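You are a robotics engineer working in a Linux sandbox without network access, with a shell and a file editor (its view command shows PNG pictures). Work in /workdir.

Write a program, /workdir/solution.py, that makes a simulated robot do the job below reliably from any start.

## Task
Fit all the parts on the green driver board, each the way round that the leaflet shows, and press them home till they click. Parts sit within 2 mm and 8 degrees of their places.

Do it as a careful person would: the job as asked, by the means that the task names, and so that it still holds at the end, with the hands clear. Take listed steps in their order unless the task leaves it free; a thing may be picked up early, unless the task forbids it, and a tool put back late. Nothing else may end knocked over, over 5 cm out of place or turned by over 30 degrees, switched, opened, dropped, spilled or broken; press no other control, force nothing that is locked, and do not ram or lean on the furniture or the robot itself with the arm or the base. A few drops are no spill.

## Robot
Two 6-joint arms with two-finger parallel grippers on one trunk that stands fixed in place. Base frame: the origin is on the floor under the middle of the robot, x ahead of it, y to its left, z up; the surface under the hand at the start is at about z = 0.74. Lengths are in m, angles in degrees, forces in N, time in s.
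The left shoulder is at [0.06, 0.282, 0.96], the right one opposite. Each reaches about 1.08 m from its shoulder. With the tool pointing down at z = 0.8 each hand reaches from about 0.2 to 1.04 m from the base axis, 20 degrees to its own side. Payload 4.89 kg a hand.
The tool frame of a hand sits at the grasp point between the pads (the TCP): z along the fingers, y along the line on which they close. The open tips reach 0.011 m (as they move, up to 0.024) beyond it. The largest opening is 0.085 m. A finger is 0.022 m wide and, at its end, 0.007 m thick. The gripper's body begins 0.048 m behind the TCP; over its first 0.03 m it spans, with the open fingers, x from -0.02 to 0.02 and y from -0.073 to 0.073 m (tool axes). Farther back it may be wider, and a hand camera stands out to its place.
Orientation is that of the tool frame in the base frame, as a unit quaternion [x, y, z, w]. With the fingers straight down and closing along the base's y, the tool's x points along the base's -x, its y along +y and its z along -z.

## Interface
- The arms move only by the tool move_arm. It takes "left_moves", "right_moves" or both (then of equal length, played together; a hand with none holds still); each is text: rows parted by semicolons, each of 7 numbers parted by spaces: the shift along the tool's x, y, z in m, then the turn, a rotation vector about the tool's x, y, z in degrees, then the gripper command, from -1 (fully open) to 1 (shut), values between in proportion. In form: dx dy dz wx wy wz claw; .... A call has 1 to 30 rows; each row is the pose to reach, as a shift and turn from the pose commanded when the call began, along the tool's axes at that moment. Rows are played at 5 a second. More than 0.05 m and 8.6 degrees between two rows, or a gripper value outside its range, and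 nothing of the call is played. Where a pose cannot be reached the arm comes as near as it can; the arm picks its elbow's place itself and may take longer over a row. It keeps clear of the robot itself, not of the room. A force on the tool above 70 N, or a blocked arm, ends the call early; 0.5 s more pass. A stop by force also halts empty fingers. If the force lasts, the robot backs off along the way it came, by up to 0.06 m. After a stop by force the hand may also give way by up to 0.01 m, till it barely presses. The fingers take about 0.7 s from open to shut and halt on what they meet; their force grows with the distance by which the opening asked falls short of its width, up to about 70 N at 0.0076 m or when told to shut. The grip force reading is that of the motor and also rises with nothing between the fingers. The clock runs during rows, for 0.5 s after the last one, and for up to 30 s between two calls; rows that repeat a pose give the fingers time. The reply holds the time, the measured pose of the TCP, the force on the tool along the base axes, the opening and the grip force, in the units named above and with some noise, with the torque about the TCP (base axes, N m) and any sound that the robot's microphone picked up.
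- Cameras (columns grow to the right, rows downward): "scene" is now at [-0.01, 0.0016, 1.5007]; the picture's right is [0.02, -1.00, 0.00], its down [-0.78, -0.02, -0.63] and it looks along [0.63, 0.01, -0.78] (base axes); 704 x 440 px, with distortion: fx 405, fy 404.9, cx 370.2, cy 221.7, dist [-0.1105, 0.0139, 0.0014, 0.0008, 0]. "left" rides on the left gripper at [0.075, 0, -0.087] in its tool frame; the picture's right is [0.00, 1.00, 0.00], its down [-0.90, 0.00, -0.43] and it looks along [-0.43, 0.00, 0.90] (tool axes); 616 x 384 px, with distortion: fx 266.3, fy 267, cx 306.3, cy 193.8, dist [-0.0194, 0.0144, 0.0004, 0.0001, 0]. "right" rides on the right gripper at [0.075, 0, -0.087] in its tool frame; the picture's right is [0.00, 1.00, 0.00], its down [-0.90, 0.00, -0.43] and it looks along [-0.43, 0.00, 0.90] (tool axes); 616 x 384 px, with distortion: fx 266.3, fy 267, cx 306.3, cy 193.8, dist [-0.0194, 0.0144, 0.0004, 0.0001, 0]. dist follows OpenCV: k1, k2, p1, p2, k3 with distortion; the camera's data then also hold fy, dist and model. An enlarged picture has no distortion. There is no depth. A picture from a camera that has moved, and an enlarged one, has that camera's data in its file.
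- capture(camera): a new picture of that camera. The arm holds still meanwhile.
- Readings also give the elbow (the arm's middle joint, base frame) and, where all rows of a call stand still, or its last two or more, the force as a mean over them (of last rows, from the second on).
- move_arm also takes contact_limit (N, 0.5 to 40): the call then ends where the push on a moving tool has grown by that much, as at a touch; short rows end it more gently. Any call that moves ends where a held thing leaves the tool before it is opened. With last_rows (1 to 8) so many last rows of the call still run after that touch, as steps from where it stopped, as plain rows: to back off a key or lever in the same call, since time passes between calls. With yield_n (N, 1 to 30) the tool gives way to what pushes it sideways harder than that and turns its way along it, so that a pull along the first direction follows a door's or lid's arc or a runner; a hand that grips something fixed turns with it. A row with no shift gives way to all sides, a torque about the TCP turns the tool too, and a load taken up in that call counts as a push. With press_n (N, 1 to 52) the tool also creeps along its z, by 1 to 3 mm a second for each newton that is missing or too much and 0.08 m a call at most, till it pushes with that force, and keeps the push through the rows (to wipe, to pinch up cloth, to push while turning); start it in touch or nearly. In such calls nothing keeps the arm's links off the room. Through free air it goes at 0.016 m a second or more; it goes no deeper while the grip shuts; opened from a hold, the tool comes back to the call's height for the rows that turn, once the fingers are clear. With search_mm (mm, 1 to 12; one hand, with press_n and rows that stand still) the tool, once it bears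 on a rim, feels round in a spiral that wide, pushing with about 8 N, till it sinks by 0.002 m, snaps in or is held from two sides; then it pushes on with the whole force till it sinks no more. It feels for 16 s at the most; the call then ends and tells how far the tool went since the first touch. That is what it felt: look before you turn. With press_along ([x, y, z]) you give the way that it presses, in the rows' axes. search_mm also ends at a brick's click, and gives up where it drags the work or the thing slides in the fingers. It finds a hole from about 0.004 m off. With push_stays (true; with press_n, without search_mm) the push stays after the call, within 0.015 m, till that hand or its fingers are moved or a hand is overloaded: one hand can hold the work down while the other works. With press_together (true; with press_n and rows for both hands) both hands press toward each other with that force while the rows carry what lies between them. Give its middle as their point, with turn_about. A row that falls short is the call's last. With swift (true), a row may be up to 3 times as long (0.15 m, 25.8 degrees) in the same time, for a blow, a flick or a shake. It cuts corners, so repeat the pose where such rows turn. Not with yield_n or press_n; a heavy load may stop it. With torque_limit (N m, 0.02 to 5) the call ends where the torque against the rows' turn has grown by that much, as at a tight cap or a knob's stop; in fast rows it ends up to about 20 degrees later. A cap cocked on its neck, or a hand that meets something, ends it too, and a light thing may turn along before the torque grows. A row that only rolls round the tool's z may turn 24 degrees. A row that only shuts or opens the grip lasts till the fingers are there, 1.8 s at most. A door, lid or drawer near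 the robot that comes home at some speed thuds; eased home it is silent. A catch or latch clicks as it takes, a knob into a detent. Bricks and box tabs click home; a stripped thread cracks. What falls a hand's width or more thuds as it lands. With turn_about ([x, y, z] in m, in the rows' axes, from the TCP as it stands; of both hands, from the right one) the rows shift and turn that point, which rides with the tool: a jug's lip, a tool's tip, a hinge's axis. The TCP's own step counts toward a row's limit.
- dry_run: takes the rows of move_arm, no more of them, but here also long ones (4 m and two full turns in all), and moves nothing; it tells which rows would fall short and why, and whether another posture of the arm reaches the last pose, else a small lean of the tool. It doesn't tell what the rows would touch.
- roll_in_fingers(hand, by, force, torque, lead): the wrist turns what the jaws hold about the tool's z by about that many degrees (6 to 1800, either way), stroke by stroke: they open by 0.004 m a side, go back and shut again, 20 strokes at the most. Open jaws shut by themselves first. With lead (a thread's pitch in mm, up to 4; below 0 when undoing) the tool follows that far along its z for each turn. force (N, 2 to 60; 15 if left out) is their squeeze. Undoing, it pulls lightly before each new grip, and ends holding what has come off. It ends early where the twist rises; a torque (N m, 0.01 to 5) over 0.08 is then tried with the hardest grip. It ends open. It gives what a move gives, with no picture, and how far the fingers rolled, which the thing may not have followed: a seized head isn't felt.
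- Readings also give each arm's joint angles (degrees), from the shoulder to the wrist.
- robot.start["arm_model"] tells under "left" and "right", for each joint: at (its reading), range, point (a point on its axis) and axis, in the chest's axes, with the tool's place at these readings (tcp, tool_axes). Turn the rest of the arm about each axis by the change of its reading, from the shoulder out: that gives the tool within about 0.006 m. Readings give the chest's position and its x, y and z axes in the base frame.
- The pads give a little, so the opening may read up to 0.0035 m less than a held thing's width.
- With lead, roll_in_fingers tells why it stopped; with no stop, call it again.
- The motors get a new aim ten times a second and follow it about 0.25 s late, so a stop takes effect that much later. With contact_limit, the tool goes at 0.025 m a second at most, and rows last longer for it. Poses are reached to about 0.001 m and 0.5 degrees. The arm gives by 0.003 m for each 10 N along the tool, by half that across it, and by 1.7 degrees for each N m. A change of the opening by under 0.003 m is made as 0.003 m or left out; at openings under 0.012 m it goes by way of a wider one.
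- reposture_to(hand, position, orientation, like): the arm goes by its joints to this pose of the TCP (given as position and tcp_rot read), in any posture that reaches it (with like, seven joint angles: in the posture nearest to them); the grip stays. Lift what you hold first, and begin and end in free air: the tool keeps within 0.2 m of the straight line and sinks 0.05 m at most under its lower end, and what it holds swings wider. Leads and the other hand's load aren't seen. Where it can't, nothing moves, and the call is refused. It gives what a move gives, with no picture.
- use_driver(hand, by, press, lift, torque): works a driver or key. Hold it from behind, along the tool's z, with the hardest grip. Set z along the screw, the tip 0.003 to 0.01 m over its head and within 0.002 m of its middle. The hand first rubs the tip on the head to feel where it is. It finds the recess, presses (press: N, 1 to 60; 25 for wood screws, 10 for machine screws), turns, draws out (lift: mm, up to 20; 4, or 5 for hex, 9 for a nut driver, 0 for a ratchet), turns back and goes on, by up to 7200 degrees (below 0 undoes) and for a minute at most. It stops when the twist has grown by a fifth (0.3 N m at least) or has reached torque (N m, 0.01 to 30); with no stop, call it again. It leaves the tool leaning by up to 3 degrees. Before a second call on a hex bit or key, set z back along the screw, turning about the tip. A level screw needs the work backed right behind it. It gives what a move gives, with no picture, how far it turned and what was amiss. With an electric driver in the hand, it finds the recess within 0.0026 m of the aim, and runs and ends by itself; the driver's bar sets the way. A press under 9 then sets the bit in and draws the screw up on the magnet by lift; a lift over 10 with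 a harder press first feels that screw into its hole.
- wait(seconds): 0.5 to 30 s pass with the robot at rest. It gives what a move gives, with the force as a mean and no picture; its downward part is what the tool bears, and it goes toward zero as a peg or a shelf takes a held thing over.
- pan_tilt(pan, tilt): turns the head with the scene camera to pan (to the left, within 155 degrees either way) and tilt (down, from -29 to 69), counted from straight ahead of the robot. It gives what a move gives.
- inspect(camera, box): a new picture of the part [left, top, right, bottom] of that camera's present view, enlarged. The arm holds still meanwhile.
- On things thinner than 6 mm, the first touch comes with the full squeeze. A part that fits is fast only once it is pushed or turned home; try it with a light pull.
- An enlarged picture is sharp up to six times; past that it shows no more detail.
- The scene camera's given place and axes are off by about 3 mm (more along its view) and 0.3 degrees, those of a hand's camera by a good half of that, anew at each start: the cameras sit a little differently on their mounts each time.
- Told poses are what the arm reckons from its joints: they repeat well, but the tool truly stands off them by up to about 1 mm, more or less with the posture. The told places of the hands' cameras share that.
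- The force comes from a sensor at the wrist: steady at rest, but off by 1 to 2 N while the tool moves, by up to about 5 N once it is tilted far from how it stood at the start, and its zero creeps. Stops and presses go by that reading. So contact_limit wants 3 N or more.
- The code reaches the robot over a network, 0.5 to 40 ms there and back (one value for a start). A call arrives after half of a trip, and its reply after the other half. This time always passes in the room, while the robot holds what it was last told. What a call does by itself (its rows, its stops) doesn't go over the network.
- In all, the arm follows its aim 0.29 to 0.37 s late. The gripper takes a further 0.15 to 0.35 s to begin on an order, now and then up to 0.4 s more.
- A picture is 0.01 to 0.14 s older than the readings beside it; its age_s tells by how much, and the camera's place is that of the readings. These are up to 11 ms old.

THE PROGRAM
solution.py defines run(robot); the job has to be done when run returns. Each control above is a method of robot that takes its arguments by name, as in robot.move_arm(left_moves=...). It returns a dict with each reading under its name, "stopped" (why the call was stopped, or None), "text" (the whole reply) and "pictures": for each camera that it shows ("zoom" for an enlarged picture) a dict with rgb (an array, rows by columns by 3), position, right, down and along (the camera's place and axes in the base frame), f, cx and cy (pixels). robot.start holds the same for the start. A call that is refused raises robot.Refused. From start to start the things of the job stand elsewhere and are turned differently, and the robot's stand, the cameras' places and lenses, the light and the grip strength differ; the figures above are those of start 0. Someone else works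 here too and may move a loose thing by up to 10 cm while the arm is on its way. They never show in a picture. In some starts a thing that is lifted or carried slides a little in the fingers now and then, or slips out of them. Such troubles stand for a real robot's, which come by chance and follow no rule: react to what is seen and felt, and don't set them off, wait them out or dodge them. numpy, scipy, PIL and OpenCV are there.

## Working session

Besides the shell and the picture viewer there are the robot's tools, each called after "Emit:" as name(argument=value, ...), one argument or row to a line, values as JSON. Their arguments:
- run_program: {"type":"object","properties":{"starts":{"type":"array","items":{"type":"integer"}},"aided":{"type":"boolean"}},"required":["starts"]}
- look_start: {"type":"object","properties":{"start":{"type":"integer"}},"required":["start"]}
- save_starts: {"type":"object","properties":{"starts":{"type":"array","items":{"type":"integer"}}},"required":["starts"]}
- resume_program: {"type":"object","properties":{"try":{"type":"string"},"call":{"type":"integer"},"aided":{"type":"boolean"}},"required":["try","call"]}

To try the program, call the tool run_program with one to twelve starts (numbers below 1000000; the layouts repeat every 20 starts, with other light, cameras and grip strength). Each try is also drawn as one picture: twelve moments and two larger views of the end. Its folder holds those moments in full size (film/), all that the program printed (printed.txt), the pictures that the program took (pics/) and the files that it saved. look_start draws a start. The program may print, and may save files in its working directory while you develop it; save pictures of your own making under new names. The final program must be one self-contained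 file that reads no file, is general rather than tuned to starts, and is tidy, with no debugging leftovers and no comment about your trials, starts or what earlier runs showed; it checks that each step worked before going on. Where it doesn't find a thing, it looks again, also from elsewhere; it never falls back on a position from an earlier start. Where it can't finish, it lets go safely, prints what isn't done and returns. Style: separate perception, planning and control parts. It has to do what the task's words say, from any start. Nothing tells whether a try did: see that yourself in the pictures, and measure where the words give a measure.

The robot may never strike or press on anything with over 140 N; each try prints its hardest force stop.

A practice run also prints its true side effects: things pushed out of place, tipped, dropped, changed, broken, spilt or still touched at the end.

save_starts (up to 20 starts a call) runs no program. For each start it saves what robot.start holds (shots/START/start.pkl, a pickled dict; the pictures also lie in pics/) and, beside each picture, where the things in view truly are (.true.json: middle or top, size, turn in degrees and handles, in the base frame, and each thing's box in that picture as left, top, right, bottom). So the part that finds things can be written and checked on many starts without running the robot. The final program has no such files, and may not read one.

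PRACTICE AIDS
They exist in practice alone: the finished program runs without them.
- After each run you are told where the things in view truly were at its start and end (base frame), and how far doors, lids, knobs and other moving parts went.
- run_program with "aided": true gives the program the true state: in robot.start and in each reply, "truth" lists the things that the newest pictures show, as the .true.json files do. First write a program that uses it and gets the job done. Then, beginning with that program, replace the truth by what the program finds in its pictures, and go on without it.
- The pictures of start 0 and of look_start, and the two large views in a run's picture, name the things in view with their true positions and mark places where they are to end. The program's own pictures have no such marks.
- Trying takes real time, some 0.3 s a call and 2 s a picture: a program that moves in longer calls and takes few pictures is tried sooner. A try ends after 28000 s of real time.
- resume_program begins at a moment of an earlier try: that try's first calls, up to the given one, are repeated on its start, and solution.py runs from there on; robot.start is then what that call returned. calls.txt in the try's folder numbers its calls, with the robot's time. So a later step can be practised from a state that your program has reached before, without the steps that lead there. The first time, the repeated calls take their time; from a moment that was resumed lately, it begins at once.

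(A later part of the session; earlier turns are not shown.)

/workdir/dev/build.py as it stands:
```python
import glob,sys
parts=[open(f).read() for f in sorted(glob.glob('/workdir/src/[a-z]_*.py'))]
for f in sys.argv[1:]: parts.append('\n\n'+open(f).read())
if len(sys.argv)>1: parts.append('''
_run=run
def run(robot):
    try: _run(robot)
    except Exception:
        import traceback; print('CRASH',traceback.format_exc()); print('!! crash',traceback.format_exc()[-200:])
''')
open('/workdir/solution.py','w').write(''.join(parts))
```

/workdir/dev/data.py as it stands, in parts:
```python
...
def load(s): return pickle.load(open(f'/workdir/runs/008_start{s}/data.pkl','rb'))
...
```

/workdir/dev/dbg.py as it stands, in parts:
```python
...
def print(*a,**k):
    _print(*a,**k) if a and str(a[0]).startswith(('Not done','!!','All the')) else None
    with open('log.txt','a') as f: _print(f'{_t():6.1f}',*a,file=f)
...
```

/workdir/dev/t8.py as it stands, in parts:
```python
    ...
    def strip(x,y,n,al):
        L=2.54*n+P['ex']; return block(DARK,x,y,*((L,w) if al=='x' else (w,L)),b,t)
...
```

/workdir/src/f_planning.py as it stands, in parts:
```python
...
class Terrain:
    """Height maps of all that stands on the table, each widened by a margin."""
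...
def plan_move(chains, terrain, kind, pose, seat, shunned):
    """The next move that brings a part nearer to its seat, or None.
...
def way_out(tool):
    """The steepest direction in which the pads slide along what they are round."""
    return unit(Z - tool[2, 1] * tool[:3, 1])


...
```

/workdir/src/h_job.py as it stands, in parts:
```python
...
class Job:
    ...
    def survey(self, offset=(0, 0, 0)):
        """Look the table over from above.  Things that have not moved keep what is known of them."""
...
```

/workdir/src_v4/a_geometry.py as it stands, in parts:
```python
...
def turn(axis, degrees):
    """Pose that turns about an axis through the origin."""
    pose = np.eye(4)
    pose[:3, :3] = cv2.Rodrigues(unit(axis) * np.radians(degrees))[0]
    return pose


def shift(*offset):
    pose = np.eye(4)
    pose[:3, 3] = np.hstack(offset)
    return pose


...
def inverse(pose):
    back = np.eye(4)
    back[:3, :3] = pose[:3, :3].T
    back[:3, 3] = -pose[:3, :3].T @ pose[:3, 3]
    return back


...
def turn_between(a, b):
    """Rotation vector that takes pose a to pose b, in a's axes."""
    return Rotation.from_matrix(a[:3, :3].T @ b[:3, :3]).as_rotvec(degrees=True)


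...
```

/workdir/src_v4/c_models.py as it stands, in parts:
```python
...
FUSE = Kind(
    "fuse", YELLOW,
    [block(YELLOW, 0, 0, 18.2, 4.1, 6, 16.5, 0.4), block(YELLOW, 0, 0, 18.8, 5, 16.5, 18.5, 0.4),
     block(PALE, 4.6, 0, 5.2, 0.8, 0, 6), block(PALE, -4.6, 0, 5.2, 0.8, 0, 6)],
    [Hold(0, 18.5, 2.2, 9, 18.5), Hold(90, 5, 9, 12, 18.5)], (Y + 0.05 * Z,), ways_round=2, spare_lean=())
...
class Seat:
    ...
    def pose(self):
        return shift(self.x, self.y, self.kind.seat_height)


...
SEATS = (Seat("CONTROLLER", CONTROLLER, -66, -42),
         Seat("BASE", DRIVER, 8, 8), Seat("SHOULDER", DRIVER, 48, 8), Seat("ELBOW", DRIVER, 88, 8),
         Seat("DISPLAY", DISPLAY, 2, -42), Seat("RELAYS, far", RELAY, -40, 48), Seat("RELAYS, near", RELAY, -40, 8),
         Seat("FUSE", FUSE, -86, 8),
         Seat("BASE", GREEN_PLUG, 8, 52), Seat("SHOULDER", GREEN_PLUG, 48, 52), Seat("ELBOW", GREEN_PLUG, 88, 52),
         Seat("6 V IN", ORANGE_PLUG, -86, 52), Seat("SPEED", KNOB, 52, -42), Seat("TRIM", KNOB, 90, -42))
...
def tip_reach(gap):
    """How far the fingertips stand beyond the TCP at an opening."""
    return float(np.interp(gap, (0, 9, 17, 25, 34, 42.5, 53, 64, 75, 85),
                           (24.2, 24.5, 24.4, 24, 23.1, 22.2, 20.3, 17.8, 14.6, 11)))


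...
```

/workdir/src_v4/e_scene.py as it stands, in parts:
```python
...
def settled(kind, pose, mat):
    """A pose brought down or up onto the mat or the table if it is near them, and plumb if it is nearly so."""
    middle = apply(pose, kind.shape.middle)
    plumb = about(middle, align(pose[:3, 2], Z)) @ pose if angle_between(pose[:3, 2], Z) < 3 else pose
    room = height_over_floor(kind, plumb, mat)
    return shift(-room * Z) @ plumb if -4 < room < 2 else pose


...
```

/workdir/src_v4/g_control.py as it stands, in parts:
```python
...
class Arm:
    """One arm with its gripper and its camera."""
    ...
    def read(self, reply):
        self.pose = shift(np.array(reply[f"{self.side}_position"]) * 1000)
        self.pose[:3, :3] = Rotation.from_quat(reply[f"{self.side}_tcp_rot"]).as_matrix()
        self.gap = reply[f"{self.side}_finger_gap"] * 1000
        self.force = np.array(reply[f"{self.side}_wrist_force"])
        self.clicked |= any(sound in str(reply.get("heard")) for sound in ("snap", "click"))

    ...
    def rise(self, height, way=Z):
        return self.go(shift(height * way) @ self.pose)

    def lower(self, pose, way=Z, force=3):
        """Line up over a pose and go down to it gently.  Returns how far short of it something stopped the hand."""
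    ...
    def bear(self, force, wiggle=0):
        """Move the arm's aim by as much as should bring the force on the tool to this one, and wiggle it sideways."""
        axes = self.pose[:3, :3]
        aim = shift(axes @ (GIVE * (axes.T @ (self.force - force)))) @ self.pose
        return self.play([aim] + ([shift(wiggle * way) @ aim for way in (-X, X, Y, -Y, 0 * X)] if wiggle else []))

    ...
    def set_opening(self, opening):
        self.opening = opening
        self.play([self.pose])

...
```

```bash
cd /workdir; python dev/ins.py 20; grep -E "fuse" runs/020_start71/log.txt | cut -c1-200
```

```text
020_start60 cont@93:(sv) S!22 | driv@160: t S!33 | driv@227: t S!31 | driv@284: t S!13 | disp@322: S!29 | rela@386: t S!46 | rela@482: t t S!46 | fuse@612: L(push) L(slip) L L(push) t S!40 | gree@668: t S!12 | gree@721: t S!9 | gree@779: t S!16 | oran@842: t S!5 | knob@876: S!16 | knob@906: S!7 
020_start63 cont@95:(sv) S!22 | driv@158: t S!30 | driv@263: t t S!33 | driv@332: t S!32 | disp@377: S!31 | rela@447: t S!38 | rela@518: t S!46 | fuse@577: t S!19 | gree@631: t S!9 | gree@694: t S!10 | gree@760: t S~1.5!14(phT) | oran@936: t(moved)(sv) t t(slip)(sv) t t S!10 | knob@970: S!6 | knob@1009: S!5 
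020_start64 cont@174:(sv) t t S!23 | driv@270: t t S!32 | driv@373: t t S!32 | driv@469: t(moved)(sv) t S!21 | disp@534: S~3.9!28(phT) | rela@605: t S!43 | rela@695: t t S!18 | fuse@741: S!14 | gree@793: t S!10 | gree@881: t S(spiral)!12 | gree@943: t S!16 | oran@996: t S!15 | knob@1030: S!12 | knob@1070: S!24 
020_start66 cont@104:(sv) S!23 | driv@204: t S!23 | driv@284: t S!32 | driv@347: t S!40 | disp@401: S~4.7(70N)~1.8!14(phT) | rela@496: t t S!45 | rela@602: t t S!48 | fuse@665: t S!34 | gree@717: t S!11 | gree@771: t S!22 | gree@867: t t S!33(70N)~-0.8 | oran@938: t S!11 | knob@979: S!25 | knob@1009: S!16 
020_start69 cont@94:(sv) S!22 | driv@200: t t S!31 | driv@288: t t S!24 | driv@370: t t S!33 | disp@426: S~1.4!14(phT) | rela@493: t S!18 | rela@581: L t S!20 | fuse@649: t S!36 | gree@704: t S!11 | gree@782: t t S!10 | gree@828: t S!22(70N)~0.1 | oran@918: t t S!12 | knob@958: S!15 | knob@985: S!13 
020_start71 cont@100:(sv) S!25 | driv@170: t S!30 | driv@232: t S!23 | driv@321: L t S!32 | disp@360: S!20 | rela@416: t S!19 | rela@507: t t S!44 | fuse@567: t S(TRAVELFAIL) S(TRAVELFAIL) S(TRAVELFAIL) S(TRAVELFAIL) S(TRAVELFAIL) S(TRAVELFAIL) S(TRAVELFAIL) S(TRAVELFAIL) S(TRAVELFAIL) S(TRAVELFAIL) S(TRAVELFAIL) S(TRAVELFAIL) S(TRAVELFAIL) FAIL | gree@652: L t S!9 | gree@741: t t S!29 | gree@793: t S!12 | oran@876: t t S!10 | knob@904: S!17 | knob@939: S!18 | fuse@995:(sv) S(TRAVELFAIL) S(TRAVELFAIL) S(TRAVELFAIL) S(TRAVELFAIL) S(TRAVELFAIL) S(TRAVELFAIL) S(TRAVELFAIL) S(TRAVELFAIL) S(TRAVELFAIL) S(TRAVELFAIL) S(TRAVELFAIL) S(TRAVELFAIL) S(TRAVELFAIL) S(TRAVELFAIL) FAIL 
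020_start72 cont@95:(sv) S!21 | driv@208: t S(slip)(TRAVELFAIL)(sv) S!33 | driv@278: t S!12 | driv@322: S!34 | disp@383: t S!32 | rela@441: t S!46 | rela@532: t t S!46 | fuse@613: L t S!19 | gree@662: t S!10 | gree@723: t S!21 | gree@806: t t S!32 | oran@894: t t S!17 | knob@954: t S!16 | knob@993: S!24 
020_start75 cont@92:(sv) S!22 | driv@228: t t S(moved)(sv) S!32 | driv@294: t S!32 | driv@724: t t(slip)(TRAVELFAIL)(sv) t t t t t L t t(slip)(TRAVELFAIL)(sv) t S!31 | disp@782: t S!29 | rela@841: t S!43 | rela@898: t S!39 | fuse@996: L t S~1.7!18(phT) | gree@1043: t S!11 | gree@1092: t S!32(70N)~-0.6 | gree@1139: t S!8 | oran@1207: t S!12 | knob@1243: S!24 | knob@1272: S!15 
 512.8 recognise fuse q 0.79 at [-260.7, 8.2, 11.0] off [2.9, 1.7, -6.1] up [-0.0, -1.0, 0.05] d053 0.8
 512.8 PLAN fuse FUSE ('left', 'table', 'w', 18.5, '', 'lean', 2.0, 2.0, 'cam', -0.0, 'up', [0.0, -1.0, 0.05], 'to', [505.0, 265.0, 742.0], 'cost', 3.05) 0.5
 535.2 recognise fuse q 0.71 at [-210.3, -214.3, 2.4] off [0.1, -0.2, -0.2] up [0.03, 1.0, 0.04] d056 0.8
 535.2 PLAN fuse FUSE ('right', 'seat', 'w', 18.5, '', 'lean', 58.0, 30.0, 'cam', 0.8, 'up', [0.0, 0.0, 1.0], 'to', [719.0, 141.0, 772.0], 'cost', 4.06) 0.1
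 546.0 PLAN fuse FUSE ('right', 'seat', 'w', 18.5, '', 'lean', 58.0, 30.0, 'cam', 0.8, 'up', [0.0, 0.0, 1.0], 'to', [719.0, 141.0, 772.0], 'cost', 5.56) 0.1
 547.8 PLAN fuse FUSE ('right', 'seat', 'w', 18.5, '', 'lean', 58.0, 30.0, 'cam', 0.8, 'up', [0.0, 0.0, 1.0], 'to', [719.0, 141.0, 772.0], 'cost', 7.06) 0.1
 549.6 PLAN fuse FUSE ('right', 'seat', 'w', 18.5, '', 'lean', 58.0, 30.0, 'cam', 0.8, 'up', [0.0, 0.0, 1.0], 'to', [719.0, 141.0, 772.0], 'cost', 8.56) 0.1
 551.3 PLAN fuse FUSE ('right', 'seat', 'w', 18.5, '', 'lean', 58.0, 30.0, 'cam', 0.8, 'up', [0.0, 0.0, 1.0], 'to', [719.0, 141.0, 772.0], 'cost', 10.06) 0.1
 553.1 PLAN fuse FUSE ('right', 'seat', 'w', 18.5, '', 'lean', 58.0, 30.0, 'cam', 0.8, 'up', [0.0, 0.0, 1.0], 'to', [719.0, 141.0, 772.0], 'cost', 11.56) 0.1
 554.8 PLAN fuse FUSE ('right', 'seat', 'w', 18.5, '', 'lean', 58.0, 30.0, 'cam', 0.8, 'up', [0.0, 0.0, 1.0], 'to', [719.0, 141.0, 772.0], 'cost', 13.06) 0.1
 556.6 PLAN fuse FUSE ('right', 'seat', 'w', 18.5, '', 'lean', 58.0, 30.0, 'cam', 0.8, 'up', [0.0, 0.0, 1.0], 'to', [719.0, 141.0, 772.0], 'cost', 14.56) 0.1
 558.3 PLAN fuse FUSE ('right', 'seat', 'w', 18.5, '', 'lean', 58.0, 30.0, 'cam', 0.8, 'up', [0.0, 0.0, 1.0], 'to', [719.0, 141.0, 772.0], 'cost', 16.06) 0.0
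 560.0 PLAN fuse FUSE ('right', 'seat', 'w', 18.5, '', 'lean', 58.0, 30.0, 'cam', 0.8, 'up', [0.0, 0.0, 1.0], 'to', [719.0, 141.0, 772.0], 'cost', 17.56) 0.1
 561.8 PLAN fuse FUSE ('right', 'seat', 'w', 18.5, '', 'lean', 58.0, 30.0, 'cam', 0.8, 'up', [0.0, 0.0, 1.0], 'to', [719.0, 141.0, 772.0], 'cost', 19.06) 0.0
 563.5 PLAN fuse FUSE ('right', 'seat', 'w', 18.5, '', 'lean', 58.0, 30.0, 'cam', 0.8, 'up', [0.0, 0.0, 1.0], 'to', [719.0, 141.0, 772.0], 'cost', 20.56) 0.1
 565.2 PLAN fuse FUSE ('right', 'seat', 'w', 18.5, '', 'lean', 58.0, 30.0, 'cam', 0.8, 'up', [0.0, 0.0, 1.0], 'to', [719.0, 141.0, 772.0], 'cost', 22.06) 0.1
 567.0 == FIT fuse FUSE False call 338 MB 253
 961.1 recognise fuse q 0.85 at [-209.9, -214.0, 2.3] off [3.7, 0.1, -6.7] up [0.0, 1.0, 0.05] d099 0.9
 961.1 PLAN fuse FUSE ('right', 'seat', 'w', 18.5, '', 'lean', 57.0, 30.0, 'cam', 0.8, 'up', [0.0, 0.0, 1.0], 'to', [718.0, 142.0, 772.0], 'cost', 3.71) 0.1
 972.1 PLAN fuse FUSE ('right', 'seat', 'w', 18.5, '', 'lean', 57.0, 30.0, 'cam', 0.8, 'up', [0.0, 0.0, 1.0], 'to', [718.0, 142.0, 772.0], 'cost', 5.21) 0.1
 973.9 PLAN fuse FUSE ('right', 'seat', 'w', 18.5, '', 'lean', 57.0, 30.0, 'cam', 0.8, 'up', [0.0, 0.0, 1.0], 'to', [718.0, 142.0, 772.0], 'cost', 6.71) 0.1
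 975.7 PLAN fuse FUSE ('right', 'seat', 'w', 18.5, '', 'lean', 57.0, 30.0, 'cam', 0.8, 'up', [0.0, 0.0, 1.0], 'to', [718.0, 142.0, 772.0], 'cost', 8.21) 0.1
 977.5 PLAN fuse FUSE ('right', 'seat', 'w', 18.5, '', 'lean', 57.0, 30.0, 'cam', 0.8, 'up', [0.0, 0.0, 1.0], 'to', [718.0, 142.0, 772.0], 'cost', 9.71) 0.1
 979.3 PLAN fuse FUSE ('right', 'seat', 'w', 18.5, '', 'lean', 57.0, 30.0, 'cam', 0.8, 'up', [0.0, 0.0, 1.0], 'to', [718.0, 142.0, 772.0], 'cost', 11.21) 0.1
 981.1 PLAN fuse FUSE ('right', 'seat', 'w', 18.5, '', 'lean', 57.0, 30.0, 'cam', 0.8, 'up', [0.0, 0.0, 1.0], 'to', [718.0, 142.0, 772.0], 'cost', 12.71) 0.1
 983.0 PLAN fuse FUSE ('right', 'seat', 'w', 18.5, '', 'lean', 57.0, 30.0, 'cam', 0.8, 'up', [0.0, 0.0, 1.0], 'to', [718.0, 142.0, 772.0], 'cost', 14.21) 0.1
 984.7 PLAN fuse FUSE ('right', 'seat', 'w', 18.5, '', 'lean', 57.0, 30.0, 'cam', 0.8, 'up', [0.0, 0.0, 1.0], 'to', [718.0, 142.0, 772.0], 'cost', 15.71) 0.1
 986.5 PLAN fuse FUSE ('right', 'seat', 'w', 18.5, '', 'lean', 57.0, 30.0, 'cam', 0.8, 'up', [0.0, 0.0, 1.0], 'to', [718.0, 142.0, 772.0], 'cost', 17.21) 0.1
 988.3 PLAN fuse FUSE ('right', 'seat', 'w', 18.5, '', 'lean', 57.0, 30.0, 'cam', 0.8, 'up', [0.0, 0.0, 1.0], 'to', [718.0, 142.0, 772.0], 'cost', 18.71) 0.1
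 990.1 PLAN fuse FUSE ('right', 'seat', 'w', 18.5, '', 'lean', 57.0, 30.0, 'cam', 0.8, 'up', [0.0, 0.0, 1.0], 'to', [718.0, 142.0, 772.0], 'cost', 20.21) 0.1
 991.9 PLAN fuse FUSE ('right', 'seat', 'w', 18.5, '', 'lean', 57.0, 30.0, 'cam', 0.8, 'up', [0.0, 0.0, 1.0], 'to', [718.0, 142.0, 772.0], 'cost', 21.71) 0.0
 993.6 PLAN fuse FUSE ('right', 'seat', 'w', 18.5, '', 'lean', 57.0, 30.0, 'cam', 0.8, 'up', [0.0, 0.0, 1.0], 'to', [718.0, 142.0, 772.0], 'cost', 23.21) 0.1
 995.3 == FIT fuse FUSE False call 600 MB 289
1006.2 Not done: fuse (FUSE).
```

```bash
cd /workdir && awk '/recognise controller/{p=1} p{print} /FIT controller/{exit}' runs/020_start75/log.txt | cut -c1-200
```

```text
  64.9 recognise controller q 0.8 at [-109.3, -126.3, 15.1] off [2.2, -2.3, -2.3] up [-0.0, 0.0, 1.0] d007 4.0
  64.9 PLAN controller CONTROLLER ('left', 'seat', 'w', 18, '', 'lean', 0.0, 0.0, 'cam', 0.0, 'up', [0.0, 0.0, 1.0], 'to', [619.0, 72.0, 772.0], 'cost', 0.32) 0.6
  71.6   confirm (([-0.09, 0.07, -0.0], [-0.0, 0.0, -0.0]), 0.8) d008
  74.9   lower [-0.08, 0.09, -0.1] [0.4, 0.9, 0.4] 
  76.3   opening 0 18.0 64.8 [0.3, 0.8, 0.5]
  82.2   in hand ([-0.17, 0.01, -0.0], [0.0, 0.0, 0.0]) 0.56 d009
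  82.2   board ([0.05, -0.62, 0.0], [0.0, -0.0, 0.0]) 0.86 d010
  84.4   lower [-0.39, -0.23, 5.7] [0.6, 0.5, 0.2] touch
  85.2   b [-0.4, -0.2, 5.8] [-1.0, 1.0, 6.0]
  86.0   b [-0.3, -0.3, 4.7] [-3.0, -0.0, 13.0]
  86.8   b [-0.3, -0.1, 4.4] [-6.0, 2.0, 22.0]
  87.6   heard snap
  87.6   b [-0.4, -0.0, 1.6] [-5.0, 3.0, 27.0]
  88.4   b [-0.4, -0.0, 1.6] [3.0, 0.0, 10.0]
  89.2   b [-0.5, -0.0, 1.6] [4.0, -0.0, 3.0]
  90.0   b [-0.4, -0.0, 1.6] [4.0, -1.0, 0.0]
  91.5   opening 24.0 24.1 0.1 [0.9, 1.5, 0.3]
  92.5 == FIT controller CONTROLLER True call 60 MB 224
```

```bash
cd /workdir && grep -m3 "travel failed" runs/020_start71/log.txt | cut -c1-260; sed -n '322,328p' runs/020_start71/calls.txt | cut -c1-200; cat > dev/hh.py <<'EOF'
import sys,re,glob,collections
# final height over the seat, per kind
H=collections.defaultdict(list)
for d in sorted(glob.glob('/workdir/runs/0%s_start*'%sys.argv[1])):
    last=None;ph=False
    for l in open(d+'/log.txt'):
        s=l[7:]
        if s.startswith('  b '): last=float(re.findall(r'\[([-\d., e]+)\]',s)[0].split(',')[2])
        if s.startswith('  press_home'): ph=True
        if s.startswith('== FIT'):
            if 'True' in s: H[s[7:11]].append('%s:%.1f%s'%(d.split('start')[1],last+0,'p'*ph))
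            ph=False
for k,v in H.items():
    v=v if k in('cont','disp') else [x for x in v if float(x.split(':')[1].strip('p'))>0.5 or 'p' in x]
    print(k,' '.join(v))
EOF
python dev/hh.py '[12][90]'; cat dev/x4.py | head -30
```

```text
 546.0   travel failed right [478.0, 267.0, 791.0] ([-4.92, -28.86, 19.03], [4.4, 2.3, -2.7]) [61.0, 56.3, 0.0, 84.7, 174.9, 136.9, -129.4]
 547.8   travel failed right [478.0, 267.0, 791.0] ([-4.92, -28.86, 19.03], [4.4, 2.3, -2.7]) [61.0, 56.3, 0.0, 84.7, 174.9, 137.0, -129.4]
 549.6   travel failed right [478.0, 267.0, 791.0] ([-4.92, -28.86, 19.03], [4.4, 2.3, -2.7]) [61.0, 56.3, 0.0, 84.7, 174.9, 137.0, -129.4]
322 553.1 s move_arm
323 554.0 s move_arm
324 554.8 s move_arm
325 555.8 s move_arm
326 556.6 s move_arm
327 557.5 s move_arm
328 558.3 s move_arm
cont 61:0.7 62:1.7p 70:1.0 76:0.9 77:0.4 78:0.6 60:0.8 63:1.0 64:0.1 66:1.2 69:0.8 71:1.1 72:0.7 75:1.6
driv 
disp 61:1.1 62:0.9 70:1.2 76:1.7 77:2.6 78:1.8 60:0.2 63:0.6 64:0.5p 66:1.5p 69:2.6p 71:1.3 72:0.9 75:1.8
rela 
fuse 64:0.6 75:2.4p
gree 63:2.1p 64:2.0
oran 60:0.7 64:1.0
knob 
def run(robot):
    job = Job(robot)
    views = {}
    for side, arm in job.arms.items():
        arm.go(upright_tool(600, 150 * job.chains[side].outward, 1120))
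        views[side] = arm.enlarge((0, 0, *arm.lens[2]))
    board = find_board(list(views.values()))
    job.mat = job.board = levelled(board, TABLE_HEIGHT)
    job.arms['right'].go(PARKING['right'])
    arm = job.arms['left']
    c = board[:3, 3]
    t = upright_tool(c[0] + 70, c[1] + 20, 950)
    t[:3, :3] = Rotation.from_euler('y', -50, degrees=True).as_matrix() @ t[:3, :3]
    t[:3, 3] += (40, 0, -20)
    print(arm.go(t), arm.pose[:3, 3])
    cv2.imwrite('whole.png', robot.inspect(camera='left', box=[0, 0, 616, 384])['pictures']['zoom']['rgb'][:, :, ::-1])
    for i, x in enumerate((110, 240, 370)):
        for j, y in enumerate((10, 85, 160)):
            cv2.imwrite(f'l{j}{i}.png', robot.inspect(camera='left', box=[x, y, x + 144, y + 90])['pictures']['zoom']['rgb'][:, :, ::-1])
```

```bash
cd /workdir/dev && python - <<'EOF'
import pickle,numpy as np
s=pickle.load(open('../shots/0/start.pkl','rb'))
for side in ('left','right'):
    m=s['arm_model'][side]; print(side)
    for k in ('at','range','point','axis','tcp','tool_axes'): print(' ',k,np.round(m[k],3).tolist())
EOF
grep -E "FIT (display|controller)" ../runs/019_start77/log.txt; awk '/PLAN display.*seat/{p=1} p{print} /FIT display/{exit}' ../runs/019_start77/log.txt | cut -c1-170
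cat > x5.py <<'EOF'
def run(robot):
    st=robot.start
    side=min(('left','right'),key=lambda s:st[s+'_position'][2])
    arm=Arm.__new__(Arm); arm.robot,arm.side,arm.clicked=robot,side,False; arm.read(st); arm.opening=arm.gap
    arm.rise(10); arm.set_opening(0)
    top=arm.pose.copy()
    arm.lower(shift(-45*Z)@top,force=4)
    rest=arm.force; print(side,'touch',arm.pose[:3,3].round(1),'tip',round(arm.pose[2,3]-tip_reach(0)-740,2))
    for f in (5,10,15,20,30,40):
        arm.bear(rest+f*Z); print(f,arm.force.round(0),'tip',round(arm.pose[2,3]-tip_reach(0)-740,2),arm.clicked)
    for _ in range(3): arm.bear(rest+Z)
    print('eased',arm.force.round(0),'tip',round(arm.pose[2,3]-tip_reach(0)-740,2))
    arm.rise(20); arm.lower(shift(-45*Z)@top,force=4); print('again tip',round(arm.pose[2,3]-tip_reach(0)-740,2))
    arm.opening=85; arm.rise(120)
EOF
python build.py x5.py
```

```text
left
  at [-0.19, 4.65, 0.01, 100.86, 105.56, 89.98, -0.17]
  range [[-170.0, 170.0], [-95.0, 112.0], [0.0, 0.0], [2.0, 164.0], [-66.0, 273.0], [-170.0, 170.0], [-175.0, 175.0]]
  point [[0.06, 0.42, 0.0], [0.06, 0.282, 0.0], [0.06, 0.282, 0.0], [0.094, 0.413, 0.424], [0.472, 0.414, 0.319], [0.473, 0.287, 0.319], [0.573, 0.288, 0.219]]
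  axis [[0.0, 0.0, -1.0], [-0.003, 1.0, 0.0], [0.0, 0.0, 0.0], [-0.003, 1.0, 0.0], [0.003, -1.0, 0.0], [1.0, 0.003, 0.001], [-0.001, 0.0, 1.0]]
  tcp [0.573, 0.288, 0.077]
  tool_axes [[-1.0, -0.0, -0.001], [-0.0, 1.0, -0.0], [0.001, -0.0, -1.0]]
right
  at [17.82, 8.9, 0.0, 88.24, 97.18, 89.94, 17.87]
  range [[-170.0, 170.0], [-95.0, 112.0], [0.0, 0.0], [2.0, 164.0], [-66.0, 273.0], [-170.0, 170.0], [-175.0, 175.0]]
  point [[0.06, -0.42, 0.0], [0.018, -0.289, 0.0], [0.018, -0.289, 0.0], [0.12, -0.393, 0.42], [0.491, -0.274, 0.371], [0.452, -0.153, 0.371], [0.547, -0.122, 0.271]]
  axis [[0.0, 0.0, 1.0], [-0.306, 0.952, 0.0], [0.0, 0.0, 0.0], [-0.306, 0.952, 0.0], [0.306, -0.952, 0.0], [-0.952, -0.306, -0.001], [0.0, 0.001, -1.0]]
  tcp [0.547, -0.122, 0.129]
  tool_axes [[-1.0, 0.001, -0.0], [0.001, 1.0, 0.001], [0.0, 0.001, -1.0]]
 100.0 == FIT controller CONTROLLER True call 62 MB 241
 420.5 == FIT display DISPLAY True call 226 MB 241
 385.2 PLAN display DISPLAY ('left', 'seat', 'w', 27.9, '', 'lean', 0.0, 0.0, 'cam', 0.0, 'up', [0.0, 0.0, 1.0], 'to', [568.0, -47.0, 772.0], 'cost', 0.64) 0.4
 397.9   confirm (([-0.1, -0.47, -0.0], [-0.0, 0.0, -0.1]), 0.74) d036
 401.3   lower [-0.16, -0.4, -1.06] [0.8, -0.2, 1.2] 
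 402.8   opening 0 28.1 72.2 [1.1, -0.5, 1.6]
 408.3   in hand ([0.4, 0.0, 0.0], [-0.0, 0.0, 0.0]) 0.43 d037
 408.3   board ([0.39, 0.01, 0.0], [0.0, 0.0, -0.2]) 0.66 d038
 410.1   lower [-1.05, -0.39, 6.8] [0.5, -0.4, -0.6] touch
 411.0   b [-1.0, -0.5, 6.4] [-2.0, 0.0, 4.0]
 411.8   b [-0.8, -0.3, 5.3] [-2.0, -1.0, 12.0]
 412.6   b [-1.0, -0.2, 3.5] [-3.0, 0.0, 18.0]
 413.4   b [-1.0, -0.4, 2.5] [-3.0, 1.0, 27.0]
 415.3   heard snap
 415.3   b [-1.0, -0.5, 2.4] [-5.0, 2.0, 39.0]
 416.1   b [-1.1, -0.4, 2.5] [4.0, -5.0, 12.0]
 416.9   b [-1.1, -0.4, 2.5] [2.0, -2.0, 7.0]
 417.8   b [-1.1, -0.3, 2.6] [3.0, -3.0, 2.0]
 419.4   opening 34.1 34.3 0.0 [0.8, 0.2, 0.8]
 420.5 == FIT display DISPLAY True call 226 MB 241
```

Emit:
resume_program(
  try="020_start75",
  call=60,
)

```text
start 75: the program ran to its end; ended at 109 s after 15 calls; force stops 0; side effects: none; picture: runs/021_start75/film.png
truly, at the start (base frame, m): controller module middle [0.534, 0.115, 0.755], turned 33.0 degrees; red driver module middle [0.791, -0.09, 0.755], turned 102.0 degrees; red driver module middle [0.691, -0.155, 0.755], turned -1.0 degrees; red driver module middle [0.623, -0.275, 0.755], turned 57.0 degrees; display module middle [0.575, 0.319, 0.75], turned -144.0 degrees; blue relay middle [0.659, 0.217, 0.756], turned 18.0 degrees; blue relay middle [0.718, 0.244, 0.756], turned -151.0 degrees; yellow blade fuse middle [0.651, 0.322, 0.747], turned 83.0 degrees; green terminal plug middle [0.657, -0.153, 0.754], turned -164.0 degrees; green terminal plug middle [0.6, -0.162, 0.754], turned 152.0 degrees; green terminal plug middle [0.614, -0.23, 0.754], turned 16.0 degrees; orange terminal plug middle [0.783, 0.123, 0.753], turned 80.0 degrees; black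 knob middle [0.559, -0.198, 0.755], turned 28.0 degrees; black knob middle [0.509, -0.238, 0.755], turned 180.0 degrees; green driver board middle [0.66, 0.005, 0.767], turned -90.0 degrees; folded teal t-shirt middle [0.665, -0.437, 0.771], turned -89.0 degrees
truly, at the end (base frame, m): controller module middle [0.618, 0.073, 0.777], turned -90.0 degrees; red driver module middle [0.791, -0.09, 0.755], turned 102.0 degrees; red driver module middle [0.691, -0.155, 0.755], turned -1.0 degrees; red driver module middle [0.623, -0.275, 0.755], turned 57.0 degrees; display module middle [0.575, 0.319, 0.75], turned -144.0 degrees; blue relay middle [0.659, 0.217, 0.756], turned 18.0 degrees; blue relay middle [0.718, 0.244, 0.756], turned -151.0 degrees; yellow blade fuse middle [0.651, 0.322, 0.747], turned 84.0 degrees; green terminal plug middle [0.657, -0.153, 0.754], turned -164.0 degrees; green terminal plug middle [0.6, -0.162, 0.754], turned 152.0 degrees; green terminal plug middle [0.614, -0.23, 0.754], turned 16.0 degrees; orange terminal plug middle [0.783, 0.123, 0.753], turned 80.0 degrees; black knob middle [0.559, -0.198, 0.755], turned 28.0 degrees; black knob middle [0.509, -0.238, 0.755], turned 180.0 degrees; green driver board middle [0.66, 0.005, 0.767], turned -90.0 degrees; grey work board middle [0.66, 0.005, 0.747], turned -90.0 degrees
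left touch [617.4  71.9 806.9] tip 42.7
5 [-0.  1.  3.] tip 42.7 False
10 [-2.  2. 10.] tip 42.6 False
15 [-2.  0. 14.] tip 42.5 False
20 [-1.  1. 18.] tip 42.4 False
30 [-2.  2. 24.] tip 41.2 False
40 [-6.  7. 36.] tip 40.6 False
eased [ 2. -0.  5.] tip 41.2
again tip 41.4
```

```bash
cd /workdir/dev && grep -n "" ../runs/020_start71/calls.txt | sed -n '305,318p' | cut -c1-80; cat > x6.py <<'EOF'
def run(robot):
    st=robot.start
    print(st['text'][:100], st['right_position'], st['right_joint angles'], st['left_position'])
    arm=Arm.__new__(Arm); arm.robot,arm.side,arm.clicked=robot,'right',False; arm.read(st); arm.opening=arm.gap
    v=-np.array([4.4,2.3,-2.7]); t=turn(v,np.linalg.norm(v))@arm.pose; t[:3,3]=(478,267,791)
    def dry(t):
        row=(*(inverse(arm.pose)@t)[:3,3]/1000,*turn_between(arm.pose,t),0)
        r=robot.dry_run(right_moves=' '.join('%.5f'%x for x in row)); print({k:str(v)[:500] for k,v in r.items() if k!='pictures'})
    dry(t); dry(shift(0,-70,0)@t); dry(shift(0,-140,0)@t)
    r=robot.move_arm(right_moves=' '.join('%.5f'%x for x in (*(inverse(arm.pose)@t)[:3,3]/1000,*turn_between(arm.pose,t),0))); print([l for l in r['text'].split('\n') if not l.startswith(('left','right_','chest','head'))])
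EOF
python build.py x6.py
```

```text
305:305 528.2 s move_arm
306:306 529.4 s move_arm
307:307 530.4 s move_arm
308:308 531.9 s move_arm
309:309 531.9 s inspect
310:310 535.2 s move_arm
311:311 535.2 s inspect
312:312 539.4 s move_arm
313:313 545.3 s move_arm
314:314 546.0 s move_arm
315:315 547.0 s move_arm
316:316 547.8 s move_arm
317:317 548.8 s move_arm
318:318 549.6 s move_arm
```

Emit:
resume_program(
  try="020_start71",
  call=316,
)

```text
start 71: the program ran to its end; ended at 549 s after 4 calls; force stops 0; side effects: none; picture: runs/022_start71/film.png
truly, at the start (base frame, m): controller module middle [0.595, 0.138, 0.755], turned -116.0 degrees; red driver module middle [0.647, -0.161, 0.755], turned 147.0 degrees; red driver module middle [0.835, -0.045, 0.755], turned -111.0 degrees; red driver module middle [0.859, -0.192, 0.755], turned -95.0 degrees; display module middle [0.539, 0.168, 0.749], turned 17.0 degrees; blue relay middle [0.754, 0.231, 0.756], turned -30.0 degrees; blue relay middle [0.784, 0.325, 0.756], turned -57.0 degrees; yellow blade fuse middle [0.718, 0.316, 0.75], turned -83.0 degrees; green terminal plug middle [0.839, -0.119, 0.754], turned -57.0 degrees; green terminal plug middle [0.787, -0.096, 0.754], turned 171.0 degrees; green terminal plug middle [0.761, -0.184, 0.754], turned 33.0 degrees; orange terminal plug middle [0.804, 0.272, 0.753], turned -159.0 degrees; black knob middle [0.577, 0.051, 0.755], turned 91.0 degrees; black knob middle [0.551, -0.228, 0.755], turned 13.0 degrees; teal t-shirt middle [0.705, 0.529, 0.779], its own corners (two of the hem, then the upper outer ends) [[0.7, 0.448, 0.746], [0.682, 0.524, 0.745], [0.803, 0.545, 0.745], [0.632, 0.468, 0.747]], the middle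 of its top edge [0.758, 0.621, 0.746], 17% lying open; white basket middle [0.715, 0.52, 0.78], turned 0.0 degrees
truly, at the end (base frame, m): controller module middle [0.668, 0.123, 0.778], turned -90.0 degrees; red driver module middle [0.718, 0.007, 0.781], turned -90.0 degrees; red driver module middle [0.718, 0.047, 0.781], turned -90.0 degrees; red driver module middle [0.718, -0.033, 0.781], turned -90.0 degrees; display module middle [0.668, 0.053, 0.777], turned -90.0 degrees; blue relay middle [0.758, 0.095, 0.782], turned -90.0 degrees; blue relay middle [0.718, 0.095, 0.782], turned -90.0 degrees; yellow blade fuse middle [0.496, 0.265, 0.742], turned -90.0 degrees; green terminal plug middle [0.84, -0.119, 0.754], turned -57.0 degrees; green terminal plug middle [0.787, -0.096, 0.754], turned 171.0 degrees; orange terminal plug middle [0.804, 0.272, 0.753], turned -159.0 degrees; black knob middle [0.577, 0.051, 0.755], turned 91.0 degrees; green driver board middle [0.71, 0.055, 0.767], turned -90.0 degrees; grey work board middle [0.71, 0.055, 0.747], turned -90.0 degrees; teal t-shirt middle [0.705, 0.529, 0.779], its own corners (two of the hem, then the upper outer ends) [[0.7, 0.448, 0.746], [0.682, 0.524, 0.745], [0.803, 0.545, 0.745], [0.632, 0.468, 0.747]], the middle of its top edge [0.758, 0.621, 0.746], 17% lying open; white basket middle [0.715, 0.52, 0.78], turned 0.0 degrees
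time_s: 547.8
left_position: [0.3689, 0.5011, 1.0995]
left_tcp_rot: [0.001, 1.0, -0.003, 0.002]
left [0.473, 0.2378, 0.8101] [61.0, 56.3, 0.0, 84.7, 174.9, 137.0, -129.4] [0.3689, 0.5011, 1.0995]
{'stopped': 'None', 'text': 'right hand would fall short: row 1 (row 1: the arm would meet the other arm; short by 0.035 m and 6.0 degrees; no clear posture reaches the last pose from here; it does with the tool turned by [8.0, 0.0, 13.0] degrees about the base axes)', 'right hand would fall short': 'row 1 (row 1: the arm would meet the other arm; short by 0.035 m and 6.0 degrees; no clear posture reaches the last pose from here; it does with the tool turned by [8.0, 0.0, 13.0] degrees about the base axes)'}
{'stopped': 'None', 'text': 'every row is in reach', 'every row is in reach': ''}
{'stopped': 'None', 'text': 'every row is in reach', 'every row is in reach': ''}
['time_s: 549.2', 'right hand out of reach, approached as far as the arm can: row 1 (row 1: the arm would meet the other arm; short by 0.035 m and 6.0 degrees)', "right joints allow a turn about the tool's z of: [300.0, -40.0]"]
```

```bash
cd /workdir/dev && cat > t45.py <<'EOF'
from t34 import *
p=pickle.load(open(glob.glob('/workdir/runs/020_start71/d056*.pkl')[0],'rb')); v=p['views'][0]
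pose=settled(FUSE,p['pose'],v['mat']); T=Terrain(v['mat'],v['board'],SEATS[:7],[])
m=plan_move(chains,T,FUSE,pose,SEATS[7],[]); t=pose@m.grip; t=shift(28*way_out(t))@t; print(m.side,t[:3,3].round())
c=chains['right']; v=np.array([4.4,2.3,-2.7]); got=turn(v,np.linalg.norm(v))@t; got[:3,3]=(473,237.8,810)
for n,x in (('want',t),('got',got),('y-70',shift(0,-70,0)@t)):
    j=c.survey(x[None])[1][0]; print(n,j.round().tolist(),np.linalg.norm((j-c.base*(1,-1,1))[:,:2],axis=1).round())
EOF
python t45.py
```

```text
right [478. 267. 791.]
want [[273.0, 272.0, 919.0], [235.0, 200.0, 862.0], [353.0, 138.0, 862.0]] [259. 281. 407.]
got [[273.0, 243.0, 947.0], [233.0, 170.0, 891.0], [351.0, 105.0, 891.0]] [277. 304. 428.]
y-70 [[273.0, 202.0, 919.0], [233.0, 134.0, 858.0], [348.0, 66.0, 858.0]] [304. 334. 456.]
```

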